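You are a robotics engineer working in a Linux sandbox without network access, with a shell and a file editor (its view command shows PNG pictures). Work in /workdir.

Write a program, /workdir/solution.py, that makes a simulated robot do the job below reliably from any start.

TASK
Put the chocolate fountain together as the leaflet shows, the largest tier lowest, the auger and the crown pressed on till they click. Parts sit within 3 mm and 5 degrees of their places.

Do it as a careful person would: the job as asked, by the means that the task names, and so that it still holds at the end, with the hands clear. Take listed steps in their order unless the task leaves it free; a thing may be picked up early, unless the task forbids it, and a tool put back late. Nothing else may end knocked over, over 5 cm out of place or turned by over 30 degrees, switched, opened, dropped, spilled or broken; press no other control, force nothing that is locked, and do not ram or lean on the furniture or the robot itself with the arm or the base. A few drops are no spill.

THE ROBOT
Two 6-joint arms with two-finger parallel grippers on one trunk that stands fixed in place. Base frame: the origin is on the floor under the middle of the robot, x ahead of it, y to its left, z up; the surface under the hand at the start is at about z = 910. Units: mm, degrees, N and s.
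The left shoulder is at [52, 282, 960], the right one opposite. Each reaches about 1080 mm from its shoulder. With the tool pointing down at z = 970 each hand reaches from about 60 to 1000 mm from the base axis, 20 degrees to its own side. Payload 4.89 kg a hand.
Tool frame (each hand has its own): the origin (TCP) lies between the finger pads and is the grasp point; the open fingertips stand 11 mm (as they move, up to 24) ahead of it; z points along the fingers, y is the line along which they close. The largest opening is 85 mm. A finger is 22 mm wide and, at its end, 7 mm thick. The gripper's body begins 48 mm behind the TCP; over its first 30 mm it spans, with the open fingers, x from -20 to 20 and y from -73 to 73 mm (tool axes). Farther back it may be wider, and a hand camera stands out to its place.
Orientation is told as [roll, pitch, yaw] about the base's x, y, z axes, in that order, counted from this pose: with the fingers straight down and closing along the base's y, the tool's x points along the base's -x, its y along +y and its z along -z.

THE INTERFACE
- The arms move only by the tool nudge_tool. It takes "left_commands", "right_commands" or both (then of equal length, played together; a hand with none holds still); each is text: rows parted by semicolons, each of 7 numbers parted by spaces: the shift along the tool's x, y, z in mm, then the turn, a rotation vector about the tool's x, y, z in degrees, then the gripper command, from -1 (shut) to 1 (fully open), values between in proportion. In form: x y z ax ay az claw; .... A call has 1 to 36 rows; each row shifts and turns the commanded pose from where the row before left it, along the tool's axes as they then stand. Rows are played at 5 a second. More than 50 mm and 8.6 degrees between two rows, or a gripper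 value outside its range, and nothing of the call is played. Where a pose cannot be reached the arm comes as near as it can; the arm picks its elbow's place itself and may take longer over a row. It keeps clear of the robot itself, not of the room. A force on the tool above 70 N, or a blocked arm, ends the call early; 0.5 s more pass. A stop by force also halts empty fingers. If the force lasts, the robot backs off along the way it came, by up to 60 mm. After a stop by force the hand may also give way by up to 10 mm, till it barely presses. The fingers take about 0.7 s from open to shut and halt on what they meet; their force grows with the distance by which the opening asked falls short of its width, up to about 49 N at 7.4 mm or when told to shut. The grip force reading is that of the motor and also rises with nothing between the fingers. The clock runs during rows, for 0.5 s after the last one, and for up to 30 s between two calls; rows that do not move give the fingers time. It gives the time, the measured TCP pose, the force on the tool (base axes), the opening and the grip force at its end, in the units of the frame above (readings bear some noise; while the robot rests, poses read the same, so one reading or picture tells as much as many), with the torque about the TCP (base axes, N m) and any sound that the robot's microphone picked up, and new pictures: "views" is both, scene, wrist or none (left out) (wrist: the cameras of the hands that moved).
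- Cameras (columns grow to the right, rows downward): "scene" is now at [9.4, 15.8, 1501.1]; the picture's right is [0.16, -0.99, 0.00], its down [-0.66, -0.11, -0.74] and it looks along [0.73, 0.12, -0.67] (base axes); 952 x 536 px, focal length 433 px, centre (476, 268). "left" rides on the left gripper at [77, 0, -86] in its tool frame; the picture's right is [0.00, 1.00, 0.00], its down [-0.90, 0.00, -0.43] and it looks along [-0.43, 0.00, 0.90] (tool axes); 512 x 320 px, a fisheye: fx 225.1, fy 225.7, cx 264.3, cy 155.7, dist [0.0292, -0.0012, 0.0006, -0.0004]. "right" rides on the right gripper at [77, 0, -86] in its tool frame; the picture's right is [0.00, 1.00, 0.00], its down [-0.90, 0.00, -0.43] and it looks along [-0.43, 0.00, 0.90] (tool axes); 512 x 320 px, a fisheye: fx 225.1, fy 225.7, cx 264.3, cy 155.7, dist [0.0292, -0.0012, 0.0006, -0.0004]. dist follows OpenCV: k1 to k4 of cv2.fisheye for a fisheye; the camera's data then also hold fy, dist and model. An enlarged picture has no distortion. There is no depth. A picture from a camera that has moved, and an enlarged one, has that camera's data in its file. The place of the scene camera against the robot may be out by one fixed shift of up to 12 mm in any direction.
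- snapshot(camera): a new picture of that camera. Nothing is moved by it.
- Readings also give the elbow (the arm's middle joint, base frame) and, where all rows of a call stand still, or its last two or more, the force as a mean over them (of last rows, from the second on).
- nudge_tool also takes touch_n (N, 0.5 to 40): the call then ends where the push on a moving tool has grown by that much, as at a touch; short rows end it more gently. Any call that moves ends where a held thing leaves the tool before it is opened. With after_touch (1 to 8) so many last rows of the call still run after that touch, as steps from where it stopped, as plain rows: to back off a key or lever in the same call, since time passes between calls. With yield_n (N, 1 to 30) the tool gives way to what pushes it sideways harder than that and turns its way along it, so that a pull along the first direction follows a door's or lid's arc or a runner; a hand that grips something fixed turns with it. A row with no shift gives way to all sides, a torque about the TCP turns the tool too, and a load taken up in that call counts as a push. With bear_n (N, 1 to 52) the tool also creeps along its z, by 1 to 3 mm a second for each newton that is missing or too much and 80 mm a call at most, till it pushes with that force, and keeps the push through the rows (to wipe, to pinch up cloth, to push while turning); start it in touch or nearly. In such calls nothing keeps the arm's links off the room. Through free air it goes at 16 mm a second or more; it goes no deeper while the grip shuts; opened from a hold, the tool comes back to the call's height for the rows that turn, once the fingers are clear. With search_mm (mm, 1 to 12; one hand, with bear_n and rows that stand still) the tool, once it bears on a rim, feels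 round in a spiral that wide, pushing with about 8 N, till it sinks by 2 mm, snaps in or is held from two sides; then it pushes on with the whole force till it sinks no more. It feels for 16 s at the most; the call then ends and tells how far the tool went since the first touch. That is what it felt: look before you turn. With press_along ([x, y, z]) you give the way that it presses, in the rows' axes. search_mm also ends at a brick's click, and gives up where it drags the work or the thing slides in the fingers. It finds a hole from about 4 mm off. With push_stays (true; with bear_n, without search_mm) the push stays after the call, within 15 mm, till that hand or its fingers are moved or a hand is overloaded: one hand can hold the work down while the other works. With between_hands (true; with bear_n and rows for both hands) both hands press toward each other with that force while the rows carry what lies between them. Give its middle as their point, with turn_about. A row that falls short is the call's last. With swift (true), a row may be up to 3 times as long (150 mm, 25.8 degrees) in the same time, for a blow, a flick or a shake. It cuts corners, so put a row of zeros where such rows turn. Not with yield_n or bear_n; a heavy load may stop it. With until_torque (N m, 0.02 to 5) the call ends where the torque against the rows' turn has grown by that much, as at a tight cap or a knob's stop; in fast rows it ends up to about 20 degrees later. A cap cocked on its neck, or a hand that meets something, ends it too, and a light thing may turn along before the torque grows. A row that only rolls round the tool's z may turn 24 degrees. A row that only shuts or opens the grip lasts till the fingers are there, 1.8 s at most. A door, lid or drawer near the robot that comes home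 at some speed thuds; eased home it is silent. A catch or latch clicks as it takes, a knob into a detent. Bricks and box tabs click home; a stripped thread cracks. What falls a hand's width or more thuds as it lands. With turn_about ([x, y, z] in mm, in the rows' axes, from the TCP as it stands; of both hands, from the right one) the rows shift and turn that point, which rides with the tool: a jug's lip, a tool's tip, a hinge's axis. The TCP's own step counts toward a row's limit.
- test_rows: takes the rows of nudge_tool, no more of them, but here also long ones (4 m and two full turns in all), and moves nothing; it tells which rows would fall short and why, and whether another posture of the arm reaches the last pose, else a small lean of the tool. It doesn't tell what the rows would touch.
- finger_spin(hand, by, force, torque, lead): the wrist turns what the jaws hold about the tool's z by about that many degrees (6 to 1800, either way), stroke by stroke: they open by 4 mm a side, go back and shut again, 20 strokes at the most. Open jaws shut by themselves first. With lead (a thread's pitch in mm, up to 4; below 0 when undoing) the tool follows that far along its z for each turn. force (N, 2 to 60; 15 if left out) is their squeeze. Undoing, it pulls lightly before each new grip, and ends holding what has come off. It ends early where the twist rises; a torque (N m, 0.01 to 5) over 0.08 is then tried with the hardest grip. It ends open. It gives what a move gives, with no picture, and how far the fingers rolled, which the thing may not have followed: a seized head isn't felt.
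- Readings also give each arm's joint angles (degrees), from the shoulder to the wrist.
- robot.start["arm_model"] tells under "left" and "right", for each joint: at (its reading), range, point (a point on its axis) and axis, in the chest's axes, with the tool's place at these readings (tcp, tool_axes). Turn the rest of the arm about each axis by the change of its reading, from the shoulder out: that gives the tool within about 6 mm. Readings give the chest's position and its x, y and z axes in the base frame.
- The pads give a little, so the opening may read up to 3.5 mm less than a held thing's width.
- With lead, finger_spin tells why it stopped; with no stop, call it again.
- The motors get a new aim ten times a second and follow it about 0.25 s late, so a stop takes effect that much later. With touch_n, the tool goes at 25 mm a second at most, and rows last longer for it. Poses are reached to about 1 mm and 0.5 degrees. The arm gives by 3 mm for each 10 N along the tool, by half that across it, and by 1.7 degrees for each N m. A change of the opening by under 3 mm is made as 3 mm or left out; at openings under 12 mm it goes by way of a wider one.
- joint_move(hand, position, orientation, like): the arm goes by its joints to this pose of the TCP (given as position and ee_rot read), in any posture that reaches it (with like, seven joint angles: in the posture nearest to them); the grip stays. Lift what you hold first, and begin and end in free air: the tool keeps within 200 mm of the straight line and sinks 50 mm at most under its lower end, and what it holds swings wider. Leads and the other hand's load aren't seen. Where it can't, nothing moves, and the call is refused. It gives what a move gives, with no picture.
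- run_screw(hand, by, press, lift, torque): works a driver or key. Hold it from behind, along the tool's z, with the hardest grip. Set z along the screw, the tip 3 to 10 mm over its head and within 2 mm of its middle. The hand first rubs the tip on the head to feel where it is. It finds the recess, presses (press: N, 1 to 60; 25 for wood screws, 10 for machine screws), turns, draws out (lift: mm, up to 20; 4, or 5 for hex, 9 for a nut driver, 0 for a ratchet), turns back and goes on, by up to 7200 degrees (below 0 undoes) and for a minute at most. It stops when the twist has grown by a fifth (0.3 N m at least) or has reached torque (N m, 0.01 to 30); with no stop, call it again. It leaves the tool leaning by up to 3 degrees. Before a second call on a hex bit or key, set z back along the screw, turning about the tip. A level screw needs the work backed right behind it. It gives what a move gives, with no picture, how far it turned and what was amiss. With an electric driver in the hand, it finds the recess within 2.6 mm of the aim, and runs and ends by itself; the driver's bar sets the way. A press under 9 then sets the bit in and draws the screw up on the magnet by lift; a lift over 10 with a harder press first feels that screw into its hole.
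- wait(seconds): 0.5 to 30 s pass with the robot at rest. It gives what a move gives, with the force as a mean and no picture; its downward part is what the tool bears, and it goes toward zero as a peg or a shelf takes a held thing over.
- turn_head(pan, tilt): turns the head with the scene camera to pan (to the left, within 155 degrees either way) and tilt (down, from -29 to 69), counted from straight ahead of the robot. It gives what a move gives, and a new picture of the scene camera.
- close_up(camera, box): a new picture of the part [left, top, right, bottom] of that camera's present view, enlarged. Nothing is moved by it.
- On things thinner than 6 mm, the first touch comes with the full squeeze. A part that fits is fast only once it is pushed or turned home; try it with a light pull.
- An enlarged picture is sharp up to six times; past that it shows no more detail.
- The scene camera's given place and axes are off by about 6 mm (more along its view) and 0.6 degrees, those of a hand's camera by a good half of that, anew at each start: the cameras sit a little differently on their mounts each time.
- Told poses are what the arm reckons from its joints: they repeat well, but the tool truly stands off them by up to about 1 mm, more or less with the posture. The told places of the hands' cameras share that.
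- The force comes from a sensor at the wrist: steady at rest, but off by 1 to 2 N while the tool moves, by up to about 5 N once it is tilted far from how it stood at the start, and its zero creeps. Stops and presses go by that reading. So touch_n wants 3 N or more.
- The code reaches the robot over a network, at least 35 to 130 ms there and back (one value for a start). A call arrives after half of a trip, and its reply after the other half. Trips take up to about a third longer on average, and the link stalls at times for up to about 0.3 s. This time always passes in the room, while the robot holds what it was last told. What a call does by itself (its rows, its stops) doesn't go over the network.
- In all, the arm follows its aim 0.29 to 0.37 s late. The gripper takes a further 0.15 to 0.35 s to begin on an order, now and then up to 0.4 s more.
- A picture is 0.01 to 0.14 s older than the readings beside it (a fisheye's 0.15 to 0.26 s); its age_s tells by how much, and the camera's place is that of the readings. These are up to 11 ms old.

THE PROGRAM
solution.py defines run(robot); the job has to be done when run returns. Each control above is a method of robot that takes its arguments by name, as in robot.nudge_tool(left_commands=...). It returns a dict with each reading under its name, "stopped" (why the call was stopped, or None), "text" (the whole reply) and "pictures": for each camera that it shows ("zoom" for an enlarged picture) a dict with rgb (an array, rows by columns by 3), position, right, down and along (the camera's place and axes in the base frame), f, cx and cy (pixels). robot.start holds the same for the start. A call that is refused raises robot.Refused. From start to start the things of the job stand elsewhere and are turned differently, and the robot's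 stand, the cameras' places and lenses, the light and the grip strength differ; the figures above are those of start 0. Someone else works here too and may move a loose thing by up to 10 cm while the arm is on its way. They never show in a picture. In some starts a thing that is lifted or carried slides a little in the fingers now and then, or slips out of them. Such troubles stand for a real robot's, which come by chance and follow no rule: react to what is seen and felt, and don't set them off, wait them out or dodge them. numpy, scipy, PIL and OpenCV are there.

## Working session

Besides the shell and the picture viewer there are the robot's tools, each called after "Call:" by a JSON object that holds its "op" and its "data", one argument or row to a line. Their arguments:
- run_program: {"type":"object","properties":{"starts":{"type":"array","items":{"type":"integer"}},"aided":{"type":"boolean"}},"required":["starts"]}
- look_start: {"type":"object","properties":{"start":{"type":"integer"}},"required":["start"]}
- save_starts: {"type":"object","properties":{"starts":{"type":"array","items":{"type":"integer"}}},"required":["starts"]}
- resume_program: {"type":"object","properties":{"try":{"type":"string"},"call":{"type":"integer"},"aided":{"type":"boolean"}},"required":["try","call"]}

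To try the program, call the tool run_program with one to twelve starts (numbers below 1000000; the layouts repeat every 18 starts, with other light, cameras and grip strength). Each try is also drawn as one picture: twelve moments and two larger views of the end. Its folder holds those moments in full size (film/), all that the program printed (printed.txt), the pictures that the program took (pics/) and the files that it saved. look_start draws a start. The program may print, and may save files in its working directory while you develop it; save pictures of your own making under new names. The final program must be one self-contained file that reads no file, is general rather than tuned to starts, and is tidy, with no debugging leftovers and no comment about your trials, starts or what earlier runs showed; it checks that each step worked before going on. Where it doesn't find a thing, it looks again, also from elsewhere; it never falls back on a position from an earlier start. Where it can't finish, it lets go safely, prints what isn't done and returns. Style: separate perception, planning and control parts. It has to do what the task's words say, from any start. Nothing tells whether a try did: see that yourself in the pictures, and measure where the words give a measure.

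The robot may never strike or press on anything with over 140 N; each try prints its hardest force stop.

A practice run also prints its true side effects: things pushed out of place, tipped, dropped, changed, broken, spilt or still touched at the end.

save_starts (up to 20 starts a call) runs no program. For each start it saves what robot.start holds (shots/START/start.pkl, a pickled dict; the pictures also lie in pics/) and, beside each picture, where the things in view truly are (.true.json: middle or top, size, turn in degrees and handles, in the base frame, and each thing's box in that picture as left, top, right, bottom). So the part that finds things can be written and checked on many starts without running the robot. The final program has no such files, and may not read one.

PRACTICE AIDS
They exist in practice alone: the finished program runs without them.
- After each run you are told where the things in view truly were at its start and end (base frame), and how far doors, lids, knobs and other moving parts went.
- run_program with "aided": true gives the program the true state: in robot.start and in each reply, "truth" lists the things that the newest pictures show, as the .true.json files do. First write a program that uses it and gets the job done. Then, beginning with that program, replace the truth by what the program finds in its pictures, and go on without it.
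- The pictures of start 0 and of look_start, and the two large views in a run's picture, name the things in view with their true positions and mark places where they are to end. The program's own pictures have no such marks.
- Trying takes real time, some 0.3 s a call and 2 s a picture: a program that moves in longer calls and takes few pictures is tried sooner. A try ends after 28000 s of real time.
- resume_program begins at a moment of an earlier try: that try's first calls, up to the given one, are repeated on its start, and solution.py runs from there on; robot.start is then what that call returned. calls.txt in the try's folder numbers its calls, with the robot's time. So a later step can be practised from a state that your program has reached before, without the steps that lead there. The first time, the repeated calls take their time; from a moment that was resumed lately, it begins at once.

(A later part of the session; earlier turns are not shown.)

```bash
cd /workdir && ls -la . src dev && wc -l src/*.py && cat src/00_head.py src/10_shapes.py
```

```text
.:
total 100
drwxr-xr-x  9 agent agent  4096 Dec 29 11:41 .
drwxr-xr-x 22 root  root   4096 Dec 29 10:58 ..
drwxr-xr-x  2 agent agent  4096 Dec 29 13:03 __pycache__
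drwxr-xr-x  2 agent agent  4096 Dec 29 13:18 dev
-rw-r--r--  1 agent agent   782 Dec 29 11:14 mont.py
drwxr-xr-x  2 agent agent  4096 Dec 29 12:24 pics
drwxr-xr-x 27 agent agent  4096 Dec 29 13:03 runs
drwxr-xr-x 20 agent agent  4096 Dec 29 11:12 shots
-rw-r--r--  1 agent agent 60447 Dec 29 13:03 solution.py
drwxr-xr-x  2 agent agent  4096 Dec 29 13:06 src
drwxr-xr-x  3 agent agent  4096 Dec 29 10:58 start0

dev:
total 108
drwxr-xr-x 2 agent agent 4096 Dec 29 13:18 .
drwxr-xr-x 9 agent agent 4096 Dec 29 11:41 ..
-rwxr-xr-x 1 agent agent  130 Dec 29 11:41 build.sh
-rw-r--r-- 1 agent agent  457 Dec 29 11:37 cal007_raw.pkl
-rw-r--r-- 1 agent agent  457 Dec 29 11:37 cal007_zoom.pkl
-rw-r--r-- 1 agent agent 1653 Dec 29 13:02 dbg.py
-rw-r--r-- 1 agent agent 2251 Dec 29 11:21 explib.py
-rw-r--r-- 1 agent agent 2908 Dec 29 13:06 load.py
-rw-r--r-- 1 agent agent 1069 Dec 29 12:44 shownote.py
-rw-r--r-- 1 agent agent 1017 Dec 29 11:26 t1.py
-rw-r--r-- 1 agent agent 1481 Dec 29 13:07 t10.py
-rw-r--r-- 1 agent agent  624 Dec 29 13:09 t11.py
-rw-r--r-- 1 agent agent 1051 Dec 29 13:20 t12.py
-rw-r--r-- 1 agent agent  842 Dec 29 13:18 t13.py
-rw-r--r-- 1 agent agent  602 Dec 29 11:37 t2.py
-rw-r--r-- 1 agent agent 2021 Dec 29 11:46 t3.py
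-rw-r--r-- 1 agent agent 1182 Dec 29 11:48 t4.py
-rw-r--r-- 1 agent agent  887 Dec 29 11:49 t5.py
-rw-r--r-- 1 agent agent 2655 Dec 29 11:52 t6.out
-rw-r--r-- 1 agent agent 2055 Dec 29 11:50 t6.py
-rw-r--r-- 1 agent agent  558 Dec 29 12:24 t7.py
-rw-r--r-- 1 agent agent  494 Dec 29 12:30 t8.py
-rw-r--r-- 1 agent agent 1283 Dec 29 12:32 t9.py
-rw-r--r-- 1 agent agent 1511 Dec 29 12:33 tail_a.py
-rw-r--r-- 1 agent agent 2529 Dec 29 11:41 tail_data.py
-rw-r--r-- 1 agent agent 1661 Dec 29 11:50 tail_survey.py
-rw-r--r-- 1 agent agent  793 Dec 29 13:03 tail_x.py

src:
total 88
drwxr-xr-x 2 agent agent  4096 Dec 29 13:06 .
drwxr-xr-x 9 agent agent  4096 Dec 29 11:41 ..
-rw-r--r-- 1 agent agent  2526 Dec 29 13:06 00_head.py
-rw-r--r-- 1 agent agent 13911 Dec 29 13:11 10_shapes.py
-rw-r--r-- 1 agent agent  7252 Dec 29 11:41 20_camera.py
-rw-r--r-- 1 agent agent  7149 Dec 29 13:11 30_fit.py
-rw-r--r-- 1 agent agent  8875 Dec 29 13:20 35_find.py
-rw-r--r-- 1 agent agent 14850 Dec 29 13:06 40_plan.py
-rw-r--r-- 1 agent agent  5508 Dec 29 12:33 50_control.py
-rw-r--r-- 1 agent agent  8092 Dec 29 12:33 60_job.py
   90 src/00_head.py
  262 src/10_shapes.py
  146 src/20_camera.py
  141 src/30_fit.py
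  163 src/35_find.py
  329 src/40_plan.py
  133 src/50_control.py
  173 src/60_job.py
 1437 total
"""Assemble the chocolate fountain in the leaflet's order.

Perception finds the parts by fitting their known outlines to camera pictures,
planning chooses grips that the arms can reach and that keep clear of the other
parts, control moves the arms, and the job at the end ties the three together.
Units are mm, degrees and N, in the robot's base frame.
"""
import functools
import itertools
from dataclasses import dataclass

import cv2
import numpy as np
from scipy.optimize import least_squares
from scipy.spatial.transform import Rotation

COUNTER_Z = 910.0
BOARD_Z = COUNTER_Z + 9.0
BOARD_HALF = np.array([105.0, 290.0])
UP = np.array([0.0, 0.0, 1.0])


# =============================================================================
# Geometry
# =============================================================================

def unit(v):
    v = np.asarray(v, float)
    return v / np.maximum(np.linalg.norm(v, axis=-1, keepdims=True), 1e-9)


def turn(rotvec):
    """Rotation matrix for a rotation vector in degrees."""
    return Rotation.from_rotvec(np.array(rotvec, float), degrees=True).as_matrix()


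def rotvec_of(matrix):
    return Rotation.from_matrix(matrix).as_rotvec(degrees=True)


def angle_between(a, b):
    return float(np.degrees(np.arccos(np.clip(unit(a) @ unit(b), -1, 1))))


def swing(a, b):
    """The smallest rotation that takes direction a to direction b."""
    axis = np.cross(a, b)
    if np.linalg.norm(axis) < 1e-9:
        axis = np.cross(a, [0.6, 0.8, 0.01])
    return turn(unit(axis) * angle_between(a, b))


@dataclass(frozen=True, eq=False)
class Pose:
    """A rigid frame. A part's frame has its origin in its foot and z up its axis."""
    R: np.ndarray
    p: np.ndarray

    @staticmethod
    def along(foot, axis=UP):
        return Pose(swing(UP, axis), np.array(foot, float))

    @property
    def axis(self):
        return self.R[:, 2]

    @property
    def tilt(self):
        return angle_between(self.axis, UP)

    def __call__(self, points):
        return np.asarray(points, float) @ self.R.T + self.p

    def __matmul__(self, other):
        return Pose(self.R @ other.R, self(other.p))

    def inverse(self):
        return Pose(self.R.T, -self.R.T @ self.p)

    def at(self, height):
        return self.p + height * self.axis

    def moved(self, shift):
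        return Pose(self.R, self.p + shift)

    def turned(self, rotation, pivot):
        return Pose(rotation @ self.R, pivot + rotation @ (self.p - pivot))


IDENTITY = Pose(np.eye(3), np.zeros(3))


# =============================================================================
# The parts, as solids turned about their axes
# =============================================================================

class Shape:
    """A closed profile of (radius, height, shows as an edge), run anticlockwise.

    `rests` are the tilts other than upright at which the part can lie.
    """

    spins = False

    def __init__(self, name, profile, white=False, rests=()):
        self.name, self.white, self.rests = name, white, rests
        profile = np.array(profile, float)
        self.corners, self.crisp = profile[:, :2], profile[:, 2] > 0
        self.sides = np.roll(self.corners, -1, 0) - self.corners
        self.normals = unit(self.sides[:, ::-1] * [1, -1])
        self.radius, self.height = self.corners.max(0)

    @property
    def bulk_radius(self):
        return np.hypot(self.radius, self.height / 2)

    def skin(self):
        """Points spread over the part's surface, in its own frame."""
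        spacing = max(5.0, self.radius / 8)
        rings = [corner + side * share for corner, side in zip(self.corners, self.sides)
                 for share in np.arange(0, 1, spacing / np.linalg.norm(side))]
        return np.vstack([r * circle(np.arange(0, 2 * np.pi, spacing / max(r, 1)))[0] + h * UP for r, h in rings])

    def middle(self, pose):
        return pose.at(self.height / 2)

    def hull(self, pose):
        """Points round the part's foot and top."""
        angles = np.radians(np.arange(0, 360, 30))
        return pose([[self.radius * np.cos(a), self.radius * np.sin(a), h] for a in angles for h in (0, self.height)])

    def depth_below_middle(self, axis):
        """How far the part reaches down from its middle with its axis so."""
        across = np.hypot(axis[0], axis[1])
        return float(np.max(self.corners[:, 0] * across - (self.corners[:, 1] - self.height / 2) * axis[2]))

    def distance(self, points):
        """Distance of points in the part's frame from its surface, below zero inside."""
        flat = np.column_stack([np.hypot(points[:, 0], points[:, 1]), points[:, 2]])[:, None] - self.corners
        share = np.clip((flat * self.sides).sum(-1) / (self.sides ** 2).sum(-1), 0, 1)
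        nearest = np.linalg.norm(flat - share[..., None] * self.sides, axis=-1).min(1)
        rise = np.where(self.sides[:, 1] == 0, 1e-9, self.sides[:, 1])
        level = flat[..., 1] / rise
        crossings = ((level >= 0) & (level < 1) & (level * self.sides[:, 0] > flat[..., 0])).sum(1)
        return np.where(crossings % 2, -nearest, nearest)

    def may_hide(self, pose, point, radius, eye):
        """Whether the part at a pose comes near the line of sight to a ball."""
        sight, offset = point - eye, self.middle(pose) - eye
        miss = offset - np.clip(offset @ sight / (sight @ sight), 0, 1) * sight
        return np.linalg.norm(miss) < self.bulk_radius + radius

    def hides(self, points, eye):
        """Which points the part hides from the eye, all in the part's frame."""
        ray = unit(eye - points)[:, None]
        start = points[:, None]
        (r0, h0), (dr, dh) = self.corners.T, self.sides.T
        dh = np.where(dh == 0, 1e-3, dh)
        cone, slope = dr * (start[..., 2] - h0) + dh * r0, dr * ray[..., 2]
        a = dh ** 2 * (ray[..., :2] ** 2).sum(-1) - slope ** 2
        b = dh ** 2 * (ray[..., :2] * start[..., :2]).sum(-1) - cone * slope
        c = dh ** 2 * (start[..., :2] ** 2).sum(-1) - cone ** 2
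        square = b ** 2 - a * c
        hidden = np.zeros(square.shape, bool)
        for sign in (-1, 1):
            t = (-b + sign * np.sqrt(np.abs(square))) / np.where(a == 0, 1e-12, a)
            share = (start[..., 2] + t * ray[..., 2] - h0) / dh
            hidden |= (square > 0) & (t > 0.3) & (share >= 0) & (share <= 1)
        return hidden.any(1)

    def edges(self, eye, spacing):
        """Points on the creases and outlines that face the eye, their tangents and outward normals."""
        found = []
        for k, (r, h) in enumerate(self.corners):
            count = int(np.clip(2 * np.pi * r / spacing, 12, 160 / spacing))
            out, along = circle((np.arange(count) + 0.37 * k) * 2 * np.pi / count)
            points = r * out + h * UP
            normals = [n[0] * out + n[1] * UP for n in self.normals[[k - 1, k]]]
            before, after = (((eye - points) * n).sum(1) > 0 for n in normals)
            keep = (r > 0) & ((before | after) if self.crisp[k] else (before != after))
            found.append((points[keep], along[keep], unit(sum(normals))[keep]))
        for (r, h), (dr, dh), (nr, nh) in zip(self.corners, self.sides, self.normals):
            count = int(np.hypot(dr, dh) / spacing)
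            reach = nr * np.hypot(eye[0], eye[1])
            level = nr * r - nh * (eye[2] - h)
            if count and r + dr + r > 0 and abs(level) < abs(reach):
                for sign in (-1, 1):
                    out, _ = circle(np.full(count, np.arctan2(eye[1], eye[0]) + sign * np.arccos(level / reach)))
                    share = (np.arange(count)[:, None] + 0.5) / count
                    found.append(((r + share * dr) * out + (h + share * dh) * UP,
                                  unit(dr * out + dh * UP), nr * out + nh * UP))
        return [np.vstack(column) for column in zip(*found)]

    def outline(self, pose, eye, spacing=1.5):
        """The edge points that the eye sees of the part at a pose, and their tangents."""
        eye = pose.inverse()(eye)
        points, tangents, normals = self.edges(eye, spacing)
        seen = ~self.hides(points + 0.15 * normals, eye)
        return pose(points[seen]), tangents[seen] @ pose.R.T


class Auger(Shape):
    """A shaft with a screw flight, so that its turn about its own axis shows too."""

    spins = True
    flight_radius, pitch, flight_from, flight_to, flight_thickness = 11.2, 20.0, 16.0, 156.0, 1.3

    def __init__(self, name, profile):
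        super().__init__(name, profile, white=True, rests=(90,))
        self.radius = self.flight_radius
        bulk = rod(name, self.radius, self.height)
        self.skin, self.distance = bulk.skin, bulk.distance

    def edges(self, eye, spacing):
        heights = np.arange(self.flight_from, self.flight_to, spacing * 0.4)
        out, along = circle(2 * np.pi * (heights - self.flight_from) / self.pitch)
        tangents = unit(along * self.flight_radius + UP * self.pitch / (2 * np.pi))
        middle = self.flight_radius * out + heights[:, None] * UP
        sight = unit(eye - middle)
        outward = np.sign((sight * out).sum(1, keepdims=True))
        rise = -outward * np.sign((sight * np.cross(out, tangents)).sum(1, keepdims=True))
        flight = middle + rise * UP * self.flight_thickness / 2, tangents, unit(out + rise * UP)
        return [np.vstack(pair) for pair in zip(super().edges(eye, spacing), flight)]

    def hides(self, points, eye):
        path = points[:, None] + np.linspace(1.5, 40, 28)[:, None] * unit(eye - points)[:, None]
        turns = (path[..., 2] - self.flight_from) / self.pitch
        inside = (np.hypot(path[..., 0], path[..., 1]) < self.flight_radius) & (turns > 0)
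        inside &= path[..., 2] < self.flight_to
        layer = np.floor(turns - np.unwrap(np.arctan2(path[..., 1], path[..., 0]), axis=1) / (2 * np.pi))
        crosses = (np.diff(layer, axis=1) != 0) & inside[:, 1:] & inside[:, :-1]
        return crosses.any(1) | super().hides(points, eye)


def circle(angles):
    """Outward and along-the-circle directions at these angles."""
    cos, sin, zero = np.cos(angles), np.sin(angles), np.zeros(len(angles))
    return np.column_stack([cos, sin, zero]), np.column_stack([-sin, cos, zero])


def rod(name, radius, height):
    return Shape(name, [(0, 0, 0), (radius, 0, 1), (radius, height, 1), (0, height, 0)])


def tier_shape(name, bore, radius):
    collar = bore + 3.5
    return Shape(name, [(radius, 0, 1), (radius - 2.8, 7.8, 0), ((radius + collar) / 2, 13.7, 0), (collar, 18, 1),
                        (collar - 0.2, 29.3, 0), (collar - 0.5, 30, 1), (bore, 30, 1), (bore, 16.3, 1), (bore + 2, 15, 0),
                        ((radius + collar) / 2 - 1, 12, 0), (radius - 4, 6, 0), (radius - 2, 0, 1)],
                 rests=(10, 20))


BASE = Shape('base', [(0, 0, 0), (69.8, 0, 0), (71, 6, 0), (72, 9, 0), (64.3, 65.2, 0), (60, 70, 0), (56, 70, 1),
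                      (54.3, 73.8, 0), (53, 77, 1), (48.8, 77, 1), (45.9, 74, 1), (45.9, 70, 1), (4, 70, 0),
                      (4, 98.6, 0), (2.6, 100, 1), (0, 100, 0)])
BOWL = Shape('bowl', [(4.6, 0, 1), (44, 0, 1), (45, 4, 0), (80.2, 32.2, 1), (80.2, 44, 1), (77.5, 44.2, 1), (77.6, 33, 1),
                      (40, 4, 1), (12.1, 4, 0), (12.1, 16.5, 1), (10.6, 18, 1), (4.6, 18, 1)], rests=(7, 15))
AUGER = Auger('auger', [(4.2, 0, 1), (8.1, 0, 1), (8.1, 13.6, 1), (4, 13.6, 0), (4, 172.6, 0), (2.6, 174, 1), (0, 174, 0),
                        (0, 12, 0), (4.2, 12, 0)])
TOWER = Shape('tower', [(12.5, 0, 1), (21.9, 0, 1), (21.9, 71.3, 1), (19.6, 72, 0), (19.6, 106.8, 1), (17.4, 107, 0),
                        (17.4, 141.6, 1), (15.2, 142, 0), (15.2, 179.2, 0), (14.6, 180, 1), (12.4, 180, 1)],
              rests=(90,))
LARGE_TIER = tier_shape('large tier', 20.0, 60.0)
MEDIUM_TIER = tier_shape('medium tier', 17.8, 49.0)
SMALL_TIER = tier_shape('small tier', 15.6, 38.0)
GUIDE = Shape('guide', [(4.4, 0, 1), (11, 0, 1), (12.1, 1.2, 1), (12.1, 7, 0), (15, 7, 1), (15, 16.8, 1),
                        (14, 18, 0), (4.4, 18, 1)], white=True, rests=(25, 58, 90, 160, 180))
CROWN = Shape('crown', [(15.7, 0, 1), (18.6, 0, 1), (18.6, 26.2, 1), (27, 37, 1), (24.6, 38, 1), (15.6, 26.3, 1),
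                        (10.4, 26.3, 1), (10.5, 23, 0), (15.7, 23, 0)], rests=(17, 62, 77, 90, 180))


# =============================================================================
# The robot's own shape
# =============================================================================

FINGERS_DOWN = np.diag([-1.0, 1.0, -1.0])
MAX_OPENING = 85.0
PAD_HALF_WIDTH = 11.0
CAMERA_ON_TOOL = np.array([77.0, 0.0, -86.0])
SIDE_SIGN = {'left': 1.0, 'right': -1.0}


def fingertip_reach(opening):
    """How far the fingertips stand ahead of the TCP."""
    return np.sqrt(57.15 ** 2 - (opening / 2 - 4.9) ** 2) - 33.0


class Hand:
    """The gripper at one opening, as boxes in the tool's frame."""

    def __init__(self, opening):
        tip, gap = fingertip_reach(opening), opening / 2
        finger = [(-11, gap, tip - 22, 11, gap + 8, tip), (-11, gap, tip - 38, 11, gap + 14, tip - 22),
                  (-16, gap, tip - 54, 16, gap + 33, tip - 36), (-18, gap / 2, -85, 18, gap / 2 + 55, tip - 54)]
        mirrored = [(x0, -y1, z0, x1, -y0, z1) for x0, y0, z0, x1, y1, z1 in finger]
        body = [(-20, -40, -85, 20, 40, -44), (-38, -38, -242, 38, 38, -85),
                (-52, -16, -113, -20, 16, -75), (20, -14, -112, 97, 14, -76)]
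        self.low, self.high = np.split(np.array(finger + mirrored + body, float), 2, axis=1)
        self.corners = np.vstack([np.where(pick, self.high, self.low) for pick in itertools.product((0, 1), repeat=3)])

    def distance(self, points):
        outside = np.maximum(np.maximum(self.low - points[:, None], points[:, None] - self.high), 0)
        return np.sqrt((outside ** 2).sum(-1).min(1))

    def may_hide(self, *_):
        return True

    def hides(self, points, eye):
        others = ~np.all((self.low < eye) & (eye < self.high), axis=1)
        ray = (eye - points)[:, None] + 1e-9
        cuts = (self.low[others] - points[:, None]) / ray, (self.high[others] - points[:, None]) / ray
        enter, leave = np.minimum(*cuts).max(-1), np.maximum(*cuts).min(-1)
        return ((enter < leave) & (leave > 0) & (enter < 1)).any(1)


class Posture:
    """How an arm stands, elbow up, with its tool at a pose. The left arm mirrors the right."""

    shoulder = np.array([60.0, -420.0, 960.0])
    upper_arm, forearm, wrist_offset, wrist_link, tool_length = 425.0, 392.0, 134.0, 100.0, 242.0

    def __init__(self, side, pose):
        mirror = np.array([1.0, -SIDE_SIGN[side], 1.0])
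        across, along = pose.R[:, 0] * mirror, pose.axis * mirror
        centre = pose.p * mirror - self.tool_length * along - self.shoulder
        heading = np.arctan2(centre[1], centre[0]) - np.arcsin(self.wrist_offset / max(np.hypot(*centre[:2]), 135))
        outward = np.array([np.cos(heading), np.sin(heading), 0.0])
        aside = np.array([-outward[1], outward[0], 0.0])
        link = np.cross(along, aside)
        self.wrist_bend = float(np.degrees(np.arcsin(min(np.linalg.norm(link), 1.0))))
        link = unit(link)
        self.roll = float(np.degrees(np.arctan2(np.cross(across, link) @ along, -link @ across))) * mirror[1]
        wrist = centre - self.wrist_offset * aside - self.wrist_link * link
        self.stretch = float(np.linalg.norm(wrist))
        spread = (self.upper_arm ** 2 + self.stretch ** 2 - self.forearm ** 2) / (2 * self.upper_arm * self.stretch)
        rise = np.arctan2(wrist[2], wrist @ outward) + np.arccos(np.clip(spread, -1, 1))
        elbow = self.upper_arm * (np.cos(rise) * outward + np.sin(rise) * UP)
        offset = self.wrist_offset * aside
        joints = [offset, elbow + offset, elbow, wrist, wrist + offset, centre]
        self.joints = (np.array(joints) + self.shoulder) * mirror

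    @property
    def possible(self):
        return 260 < self.stretch < 806 and abs(self.roll) < 168 and self.wrist_bend > 25

    def distance(self, points):
        """How near the arm's links come to the points."""
        start, span = self.joints[:-1], np.diff(self.joints, axis=0)
        offset = points[:, None] - start
        share = np.clip((offset * span).sum(-1) / (span ** 2).sum(-1), 0, 1)
        return np.sqrt(((offset - share[..., None] * span) ** 2).sum(-1).min()) - 62.0
```

```bash
cd /workdir && cat src/20_camera.py src/30_fit.py
```

```text
# =============================================================================
# Perception: pictures and calibration
# =============================================================================

class View:
    """A picture with its camera. `mount` corrects the told place of the camera."""

    def __init__(self, camera, picture, mount=IDENTITY):
        self.camera = camera
        self.rgb = np.asarray(picture['rgb'])
        axes = np.column_stack([picture[k] for k in ('right', 'down', 'along')])
        self.told = Pose(Rotation.from_matrix(axes).as_matrix(), np.array(picture['position'], float))
        self.pose = self.told @ mount
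        self.f = np.array([picture['f'], picture.get('fy', picture['f'])], float)
        self.centre = np.array([picture['cx'], picture['cy']], float) - 0.5
        self.dist = picture.get('dist')
        self.size = np.array(self.rgb.shape[1::-1])
        self.cache = {}

    def project(self, points):
        """Pixels of points; those behind the camera land far outside the picture."""
        local = (np.asarray(points, float) - self.pose.p) @ self.pose.R
        if self.dist is None:
            plane = local[..., :2] / np.maximum(local[..., 2:], 1e-3)
        else:
            radius = np.maximum(np.linalg.norm(local[..., :2], axis=-1, keepdims=True), 1e-9)
            theta = np.arctan2(radius, local[..., 2:])
            bent = theta * (1 + sum(k * theta ** (2 * i + 2) for i, k in enumerate(self.dist)))
            plane = local[..., :2] * bent / radius
        return plane * self.f + self.centre

    def shows(self, pixels, margin=0.0):
        return np.all((pixels >= margin) & (pixels <= self.size - 1 - margin), axis=-1)

    def scale_at(self, point):
        """Pixels for each mm at a point."""
        return self.f[0] / max((point - self.pose.p) @ self.pose.axis, 1.0)

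    def plane_texture(self, grid):
        """The fine texture at a grid of points, and where that lies in the picture."""
        pixels = self.project(grid).astype(np.float32)
        grey = cv2.cvtColor(self.rgb, cv2.COLOR_RGB2GRAY).astype(np.float32)
        scale = self.scale_at(grid[grid.shape[0] // 2, grid.shape[1] // 2])
        grey = cv2.GaussianBlur(grey, (0, 0), max(0.5 * scale, 0.4))
        flat = cv2.remap(grey, pixels[..., 0], pixels[..., 1], cv2.INTER_LINEAR)
        texture = cv2.GaussianBlur(flat, (0, 0), 0.8) - cv2.GaussianBlur(flat, (0, 0), 4.0)
        return texture, self.shows(pixels, 8)


def counter_grid(height):
    """Points 1 mm apart on the counter's plane in front of the robot."""
    x, y = np.meshgrid(np.arange(330.0, 1000.0), np.arange(-620.0, 620.0), indexing='ij')
    return np.dstack([x, y, np.full_like(x, height)])


def match_textures(first, second, reach, half=16):
    """Grid places of patches of one counter texture, and of the same patches in another."""
    (texture_a, valid_a), (texture_b, valid_b) = first, second
    wide = half + reach
    matches = []
    for i in range(wide, texture_a.shape[0] - wide, 24):
        for j in range(wide, texture_a.shape[1] - wide, 24):
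            near = np.s_[i - half:i + half + 1, j - half:j + half + 1]
            if not (valid_a[near].all() and valid_b[near].all()) or np.median(np.abs(texture_a[near])) < 2:
                continue
            window = texture_b[i - wide:i + wide + 1, j - wide:j + wide + 1]
            likeness = cv2.matchTemplate(window, texture_a[near], cv2.TM_CCOEFF_NORMED)
            a, b = np.unravel_index(likeness.argmax(), likeness.shape)
            if likeness[a, b] < 0.6 or not (0 < a < 2 * reach and 0 < b < 2 * reach):
                continue
            lines = likeness[a - 1:a + 2, b], likeness[a, b - 1:b + 2]
            bends = [2 * s[1] - s[0] - s[2] for s in lines]
            if min(bends) > 0.04:
                fine = [(s[2] - s[0]) / (2 * bend) for s, bend in zip(lines, bends)]
                matches.append([i, j, i + a - reach + fine[0], j + b - reach + fine[1]])
    return np.array(matches).reshape(-1, 2, 2)


def calibrate(views):
    """Mount corrections under which all views agree on the counter's speckle.

    Returns them by camera, with the number of agreeing patches for each camera.
    """
    cameras = sorted({view.camera for view in views})
    spread = {name: [12.0] * 3 + [0.8] * 3 if name == 'scene' else [3.0] * 3 + [0.4] * 3 for name in cameras}
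    prior = np.concatenate([spread[name] for name in cameras] + [[0.5]])

    def mounts(x):
        return {name: Pose(turn(x[6 * k + 3:6 * k + 6]), x[6 * k:6 * k + 3]) for k, name in enumerate(cameras)}

    def gaps(x, pairs):
        mount, height = mounts(x), COUNTER_Z + x[-1]
        result = []
        for pair in pairs:
            hits = []
            for view, rays in pair:
                pose = view.told @ mount[view.camera]
                rays = rays @ pose.R.T
                hits.append(pose.p[:2] + rays[:, :2] * (height - pose.p[2]) / rays[:, 2:])
            result.append(hits[0] - hits[1])
        return result

    def cost(x, pairs, weights):
        return np.concatenate([(g * w[:, None]).ravel() for g, w in zip(gaps(x, pairs), weights)] + [x / prior])

    x = np.zeros(len(prior))
    agreeing = dict.fromkeys(cameras, 0)
    for reach, tolerances in ((40, (20, 8, 3, 1.5)), (4, (1.0, 0.6))):
        grid = counter_grid(COUNTER_Z + x[-1])
        for view in views:
            view.pose = view.told @ mounts(x)[view.camera]
        textures = [view.plane_texture(grid) for view in views]
        pairs = []
        for a, b in itertools.combinations(range(len(views)), 2):
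            matches = match_textures(textures[a], textures[b], reach)
            if len(matches) >= 6:
                points = grid[0, 0] + np.dstack([matches, np.zeros((len(matches), 2))])
                pairs.append([(views[k], (points[:, n] - views[k].pose.p) @ views[k].pose.R)
                              for n, k in enumerate((a, b))])
        if not pairs:
            break
        for tolerance in tolerances:
            weights = [8 / np.sqrt(len(g) + 20) / (1 + (g ** 2).sum(1) / tolerance ** 2) for g in gaps(x, pairs)]
            x = least_squares(cost, x, args=(pairs, weights), x_scale=prior, max_nfev=5).x
        agreeing = dict.fromkeys(cameras, 0)
        for pair, gap in zip(pairs, gaps(x, pairs)):
            for name in {view.camera for view, _ in pair}:
                agreeing[name] += int((np.linalg.norm(gap, axis=1) < 1.2).sum())
    for view in views:
        view.pose = view.told @ mounts(x)[view.camera]
    return mounts(x), agreeing


def join_tiles(tiles):
    """One picture from enlarged pictures that share their camera's place and axes."""
    f = tiles[0]['f']
    lows = np.array([[-t['cx'], -t['cy']] for t in tiles]) * [[f / t['f']] for t in tiles]
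    origin = lows.min(0)
    size = tuple(int(v) for v in lows.max(0) - origin + tiles[0]['rgb'].shape[1::-1])
    whole = np.zeros((size[1], size[0], 3), np.uint8)
    for tile, low in zip(tiles, lows):
        placing = np.column_stack([np.eye(2) * f / tile['f'], low - origin])
        cv2.warpAffine(np.asarray(tile['rgb']), placing, size, whole, cv2.INTER_CUBIC, cv2.BORDER_TRANSPARENT)
    return dict(tiles[0], rgb=whole, cx=-origin[0], cy=-origin[1])


# =============================================================================
# Perception: fitting a part's outline to the edges in pictures
# =============================================================================

@dataclass(frozen=True)
class Doubt:
    """How far off a guessed pose may be."""
    sideways: float
    height: float
    tilt: float

    def spread(self, shape):
        return np.array([self.sideways, self.sideways, self.height, self.tilt, self.tilt, 12.0 if shape.spins else 1e-3])


@dataclass(frozen=True)
class Fit:
    """A fitted pose. `match` is the share of the outline that lies on clear edges."""
    pose: Pose
    match: float
    by_view: tuple = ()


def shades(view):
    """The picture, smoothed and with its dark tones spread."""
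    if 'shades' not in view.cache:
        view.cache['shades'] = cv2.GaussianBlur(np.sqrt(view.rgb.astype(np.float32) + 8), (0, 0), 0.6)
    return view.cache['shades']


def edges_across(view, pixels, tangents, reach, scale):
    """For each pixel, the offsets (in pixels) and clearness (0 to 1) of the best edges across its tangent."""
    window = int(max(6, 2.0 * scale))
    offsets = np.arange(-int(reach) - window, int(reach) + window + 1, dtype=np.float32)
    normals = tangents[:, ::-1] * [-1, 1]
    lines = (pixels[:, None] + offsets[:, None] * normals[:, None]).astype(np.float32)
    colour = 0
    for along in np.linspace(-1, 1, 5) * max(2.5, 0.8 * scale):
        at = lines + (along * tangents[:, None]).astype(np.float32)
        colour = colour + cv2.remap(shades(view), at, None, cv2.INTER_LINEAR, borderMode=cv2.BORDER_REPLICATE) / 5
    slope = np.linalg.norm(colour[:, 2:] - colour[:, :-2], axis=-1)
    usual = cv2.blur(slope, (2 * window + 1, 1)) + 0.12
    left, mid, right = (slope[:, window - 1 + k:slope.shape[1] - window + k + 1][:, :-1] for k in (-1, 0, 1))
    usual = usual[:, window - 1:window - 1 + mid.shape[1]]
    clear = np.where((mid > left) & (mid >= right), np.clip((mid / usual - 1.1) / 1.4, 0, 1), 0)
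    place = offsets[window:window + mid.shape[1]] + (right - left) / (2 * np.maximum(2 * mid - left - right, 1e-6))
    best = np.argsort(-clear - 1e-3 * mid * (clear > 0), axis=1)[:, :4]
    return np.take_along_axis(place, best, 1), np.take_along_axis(clear, best, 1)


def even_weights(pixels, spacing):
    """Weights under which each stretch of an outline's picture counts once, however it is foreshortened."""
    x, y = (pixels / spacing).astype(np.float32).T
    return 1 / (np.maximum(1 - ((x - x[:, None]) ** 2 + (y - y[:, None]) ** 2) / 2, 0).sum(1) / 2)


def measure(shape, pose, view, reach, covers):
    """How the outline's points move with the pose, and where edges lie across them (in mm)."""
    eye, middle = view.pose.p, shape.middle(pose)
    if not view.shows(view.project(middle), -shape.bulk_radius * view.scale_at(middle)):
        return None
    spacing = max(1.2, shape.radius / 25, shape.height / 70)
    points, tangents = shape.outline(pose, eye, spacing)
    keep = view.shows(view.project(points), 3)
    for cover, place in covers:
        if cover.may_hide(place, middle, shape.bulk_radius, eye):
            keep &= ~cover.hides(place.inverse()(points), place.inverse()(eye))
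    if keep.sum() < 25:
        return None
    points, tangents = points[keep], tangents[keep]
    pixels = view.project(points)
    ahead = unit(view.project(points + 0.05 * tangents) - pixels)
    across = unit(np.cross(points - eye, tangents))
    gain = ((view.project(points + 0.05 * across) - pixels) * ahead[:, ::-1] * [-1, 1]).sum(1) / 0.05
    scale = view.scale_at(middle)
    offsets, clear = edges_across(view, pixels, ahead, max(reach * scale, 4), scale)
    motion = np.hstack([across, np.radians(np.cross(points - middle, across) @ pose.R)])
    blur = np.full(len(points), max(0.22, 0.7 / scale, shape.radius / 250))
    return motion, offsets / gain[:, None], clear, blur, even_weights(pixels, spacing * scale)


def agreement(shifts, offsets, clear, blur):
    """How well each shifted outline point meets each of its edges."""
    return clear * np.exp(-0.5 * ((shifts[..., None] - offsets) / blur[:, None]) ** 2)


def best_change(motion, offsets, clear, blur, weights, spread, home, tries):
    """The small change of pose that brings most of the outline onto edges, held loosely to `home`."""
    changes = np.random.default_rng(0).normal(size=(tries, 6)) * spread * 0.8
    changes[0] = 0
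    widths = (1.0, 0.7, 0.5, 0.35, 0, 0, 0) if tries > 1 else (0.35, 0, 0, 0)
    stiffness = 6.0 / spread ** 2
    clear = clear * (weights / weights.mean())[:, None]

    def merit(width):
        on_edges = agreement(changes @ motion.T, offsets, clear, np.maximum(blur, width)).max(-1).sum(1)
        return on_edges - 0.5 * (stiffness * (changes - home) ** 2).sum(1) * 0.3

    changes = changes[np.argsort(-merit(1.0))[:16]]
    for width in widths:
        soft = np.maximum(blur, width)
        weight = agreement(changes @ motion.T, offsets, clear, soft)
        nearest = weight.argmax(-1)[..., None]
        target = np.take_along_axis(np.broadcast_to(offsets, weight.shape), nearest, -1)[..., 0]
        weight = np.take_along_axis(weight, nearest, -1)[..., 0] / soft ** 2
        normal = np.einsum('ni,sn,nj->sij', motion, weight, motion, optimize=True) + np.diag(stiffness)
        changes = np.linalg.solve(normal, ((weight * target) @ motion + stiffness * home)[..., None])[..., 0]
    return changes[merit(0).argmax()]


def fit_part(shape, guess, views, doubt, covers=()):
    """Fit a part's pose near a guess. `covers` are (solid, pose) that may hide some of it."""
    spread = doubt.spread(shape)
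    reach = float(np.clip(2 * max(doubt.sideways, doubt.height / 2, np.radians(doubt.tilt) * shape.height / 2), 2, 10))
    pose, total = guess, np.zeros(6)
    for narrowing, tries in ((1.0, 300), (0.4, 60), (0.2, 1), (0.2, 0)):
        measured = [measure(shape, pose, view, max(reach * narrowing, 2.0), covers) for view in views]
        if not any(measured):
            return Fit(guess, 0.0)
        if not tries:
            break
        columns = [np.concatenate(column) for column in zip(*filter(None, measured))]
        change = best_change(*columns, spread, -total, tries)
        total += change
        middle = shape.middle(pose)
        pose = pose.turned(turn(pose.R @ change[3:]), middle).moved(change[:3])
    sums = np.array([(agreement(np.zeros(len(m[0])), *m[1:4]).max(-1) @ m[4], m[4].sum()) if m else (0, 0)
                     for m in measured])
    return Fit(pose, float(sums[:, 0].sum() / (sums[:, 1].sum() + 20)), tuple(sums[:, 0] / (sums[:, 1] + 20)))


def agree_on(shape, guess, views, covers):
    """Fit an upright part, and shift each view's camera so that it shows the part just there."""
    joint = fit_part(shape, guess, views, Doubt(2.5, 1.0, 0.01), covers)
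    for view in views:
        own = fit_part(shape, joint.pose, [view], Doubt(1.2, 1.0, 0.01), covers)
        if own.match > 0.25:
            view.pose = view.pose.moved(joint.pose.p - own.pose.p)
    return fit_part(shape, joint.pose, views, Doubt(0.3, 0.3, 0.01), covers)
```

```bash
cd /workdir && cat src/35_find.py
```

```text
# =============================================================================
# Perception: searching a picture for a part
# =============================================================================

SUPPORTS = (BOARD_Z, COUNTER_Z, COUNTER_Z + 18)


class EdgeMap:
    """How much more than its surroundings each place of a view looks like an edge, by direction,
    and in three more layers how speckled, how white and how colourful it is."""

    directions = 12

    def __init__(self, view, middle):
        self.view = view
        self.shrink = min(1.0, 1.15 / view.scale_at(middle))
        picture = cv2.resize(shades(view), None, fx=self.shrink, fy=self.shrink, interpolation=cv2.INTER_AREA)
        x, y = np.meshgrid(np.arange(-6.0, 7), np.arange(-6.0, 7))
        layers, slopes = [], []
        for angle in np.arange(self.directions) * np.pi / self.directions:
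            along, across = x * np.cos(angle) + y * np.sin(angle), y * np.cos(angle) - x * np.sin(angle)
            kernel = across * np.exp(-0.5 * (across / 0.8) ** 2 - 0.5 * (along / 2.2) ** 2)
            slope = np.sqrt(cv2.filter2D(picture, -1, kernel / np.abs(kernel).sum()) ** 2 @ np.ones(3, np.float32))
            slopes.append(cv2.GaussianBlur(slope, (0, 0), 4.0))
            clear = np.clip((slope / (slopes[-1] + 0.06) - 1.1) / 1.4, 0, 1)
            clear = cv2.GaussianBlur(cv2.dilate(clear, np.ones((3, 3))), (0, 0), 1.0)
            layers.append(clear - cv2.blur(clear, (45, 45)))
        speckle = np.min(slopes, axis=0)
        smooth = cv2.blur(picture, (3, 3))
        light = smooth.min(-1)
        layers += [np.minimum(speckle / np.percentile(speckle, 80), 1), np.minimum(light / np.percentile(light, 90), 1),
                   np.clip(4 * (0.8 - light / smooth.max(-1)), 0, 1)]
        self.rows = len(picture) + 2
        self.stack = np.vstack([np.pad(layer, 1) for layer in layers]).astype(np.float32)

    def values_at(self, points, layers, shifts):
        view = self.view
        local = [((points - view.pose.p) @ axis).astype(np.float32) + (shifts @ axis).astype(np.float32)[:, None]
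                 for axis in view.pose.R.T]
        gain = float(view.f[0] * self.shrink) / np.maximum(local[2], 1.0)
        u, v = (local[k] * gain + float((view.centre[k] + 0.5) * self.shrink + 0.5) for k in (0, 1))
        v = np.clip(v, 0, self.rows - 1) + np.float32(layers * self.rows)
        return cv2.remap(self.stack, u, v, cv2.INTER_NEAREST)

    def score(self, points, tangents, shifts, spacing):
        """The mean evidence along an outline, for each shift of it. Edges of one direction alone count little."""
        pixels = self.view.project(points)
        ahead = self.view.project(points + 0.05 * tangents) - pixels
        angles = np.arctan2(ahead[:, 1], ahead[:, 0])
        weights = even_weights(pixels, spacing * self.view.scale_at(points.mean(0)))
        main = np.angle(np.exp(2j * angles) @ weights) / 2
        groups = np.column_stack([np.cos(angles - main) ** 2, np.sin(angles - main) ** 2]) * weights[:, None]
        layers = np.round(angles / np.pi * self.directions) % self.directions
        means = self.values_at(points, layers, shifts) @ (groups / groups.sum(0)).astype(np.float32)
        return (means.mean(1) + means.min(1)) / 2

    def speckle(self, points, shifts):
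        return self.values_at(points, self.directions, shifts).mean(1)

    def unlikeness(self, shape, pose, shifts):
        """How little the tones along the part's axis are those of white plastic, or of plain steel."""
        body = pose(np.linspace(0.15, 0.85, 7)[:, None] * shape.height * UP)
        white, colourful = (self.values_at(body, self.directions + k, shifts).mean(1) for k in (1, 2))
        if shape.white:
            return 0.4 * (1 - white) + 0.3 * colourful
        return 0.3 * colourful + 0.15 * min(shape.height / 150, 1) * self.speckle(body, shifts)


def shifts_within(reach, pitch):
    steps = [np.arange(-r, r + 0.1, pitch) for r in np.broadcast_to(reach, 2)]
    return np.array([[x, y, 0.0] for x in steps[0] for y in steps[1]])


def find_board(edges):
    """The pose of the middle of the board's top: four edges, plain inside and speckled outside."""
    corners = np.array([[1, 1, 0], [-1, 1, 0], [-1, -1, 0], [1, -1, 0]]) * [*BOARD_HALF, 0]
    sides = np.roll(corners, -1, 0) - corners
    points = np.vstack([corners + sides * share for share in np.linspace(0.04, 0.96, 24)])
    tangents = np.tile(unit(sides), (24, 1))
    outward = 14 * np.cross(tangents, UP)
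    shifts, found = shifts_within((100, 240), 3.0), []
    for yaw, x in itertools.product(np.arange(-8, 8.1, 0.5), (480, 680)):
        pose = Pose(turn([0, 0, yaw]), np.array([x, 60.0, BOARD_Z]))
        scores = edges.score(pose(points), tangents @ pose.R.T, shifts, 8.0)
        scores += edges.speckle(pose(points + outward), shifts) - edges.speckle(pose(points - outward), shifts)
        found.append((scores.max(), pose.moved(shifts[scores.argmax()])))
    return max(found, key=lambda pair: pair[0])[1]


def attitudes(shape, tilts):
    """Rotations that tip the part by these tilts toward all sides, closely enough for a search."""
    result = []
    for tilt in tilts:
        count = int(np.ceil(2 * np.pi * np.sin(np.radians(tilt)) * shape.bulk_radius / 7.0 + 1e-6))
        spins = range(0, 360, 90) if shape.spins else [0]
        result += [turn([0, 0, 360 * k / count]) @ turn([0, tilt, 0]) @ turn([0, 0, spin])
                   for k in range(count) for spin in spins]
    return result


def resting(shape, rotation, place, support):
    """The pose of the part with its middle over a place and its lowest point on a support."""
    axis = rotation[:, 2]
    return Pose(rotation, np.array([*place[:2], support + shape.depth_below_middle(axis)]) - axis * shape.height / 2)


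def likely_poses(shape, edges, region, tilts, support):
    """(score, pose) of the part resting on a support within a region (low and high xy), best first."""
    low, high = np.asarray(region, float)
    counts = np.ceil((high - low) / 150).astype(int)
    reach = (high - low) / counts / 2
    shifts, spacing = shifts_within(reach, 2.5), max(2.5, shape.bulk_radius / 11)
    found = []
    for rotation, tile in itertools.product(attitudes(shape, tilts), np.ndindex(*counts)):
        pose = resting(shape, rotation, low + (2 * np.array(tile) + 1) * reach, support)
        scores = edges.score(*shape.outline(pose, edges.view.pose.p, spacing), shifts, spacing)
        scores -= edges.unlikeness(shape, pose, shifts)
        for _ in range(2):
            found.append((float(scores.max()), pose.moved(shifts[scores.argmax()])))
            scores[np.abs(shifts - shifts[scores.argmax()]).max(1) < 15] = -1
    return sorted(found, key=lambda pair: -pair[0])


def explained(shape, pose, eye, covers):
    """Whether known things stand where the part would be seen, in front of it or behind it."""
    body = pose(np.linspace(0.1, 0.9, 5)[:, None] * shape.height * UP)
    behind = body + 60 * unit(body - eye)
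    covered = np.zeros(len(body), bool)
    for cover, place in covers:
        points = body if cover in (BASE, BOWL) else behind
        covered |= cover.hides(place.inverse()(points), place.inverse()(eye))
    return covered.all()


def distinct_poses(shape, view, region, tilts, support, covers, count):
    if 'edges' not in view.cache:
        view.cache['edges'] = EdgeMap(view, np.array([*np.mean(region, 0), support]))
    chosen = []
    for _, pose in likely_poses(shape, view.cache['edges'], region, tilts, support)[:300]:
        same = [p for p in chosen if np.linalg.norm(shape.middle(p) - shape.middle(pose)) < 15]
        if len(same) < 3 and all(angle_between(p.axis, pose.axis) > 15 for p in same):
            if len(chosen) < count and not explained(shape, pose, view.pose.p, covers):
                chosen.append(pose)
    return chosen


def find_part(shape, tilts, searched, views, region, covers, supports=SUPPORTS):
    """Fits of a part within a region (low and high xy), best first.

    Candidates come from the `searched` views; all views judge them, on each support in turn.
    """
    doubt = Doubt(2.5, 1.5, 7.0 if any(tilts) else 0.8)
    rough = [(fit_part(shape, pose, [view], doubt, covers), view) for view in searched
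             for pose in distinct_poses(shape, view, region, tilts, supports[0], covers, 10 if any(tilts) else 3)]
    fits = []
    for fit, view in sorted(rough, key=lambda pair: -pair[0].match)[:4]:
        middle = shape.middle(fit.pose)
        sight = (middle - view.pose.p) / (middle - view.pose.p)[2]
        lowest = middle[2] - shape.depth_below_middle(fit.pose.axis)
        fits += [fit_part(shape, fit.pose.moved(sight * (support - lowest)), views, doubt, covers) for support in supports]
    return sorted(fits, key=lambda fit: -fit.match) + [Fit(IDENTITY, 0.0)]
```

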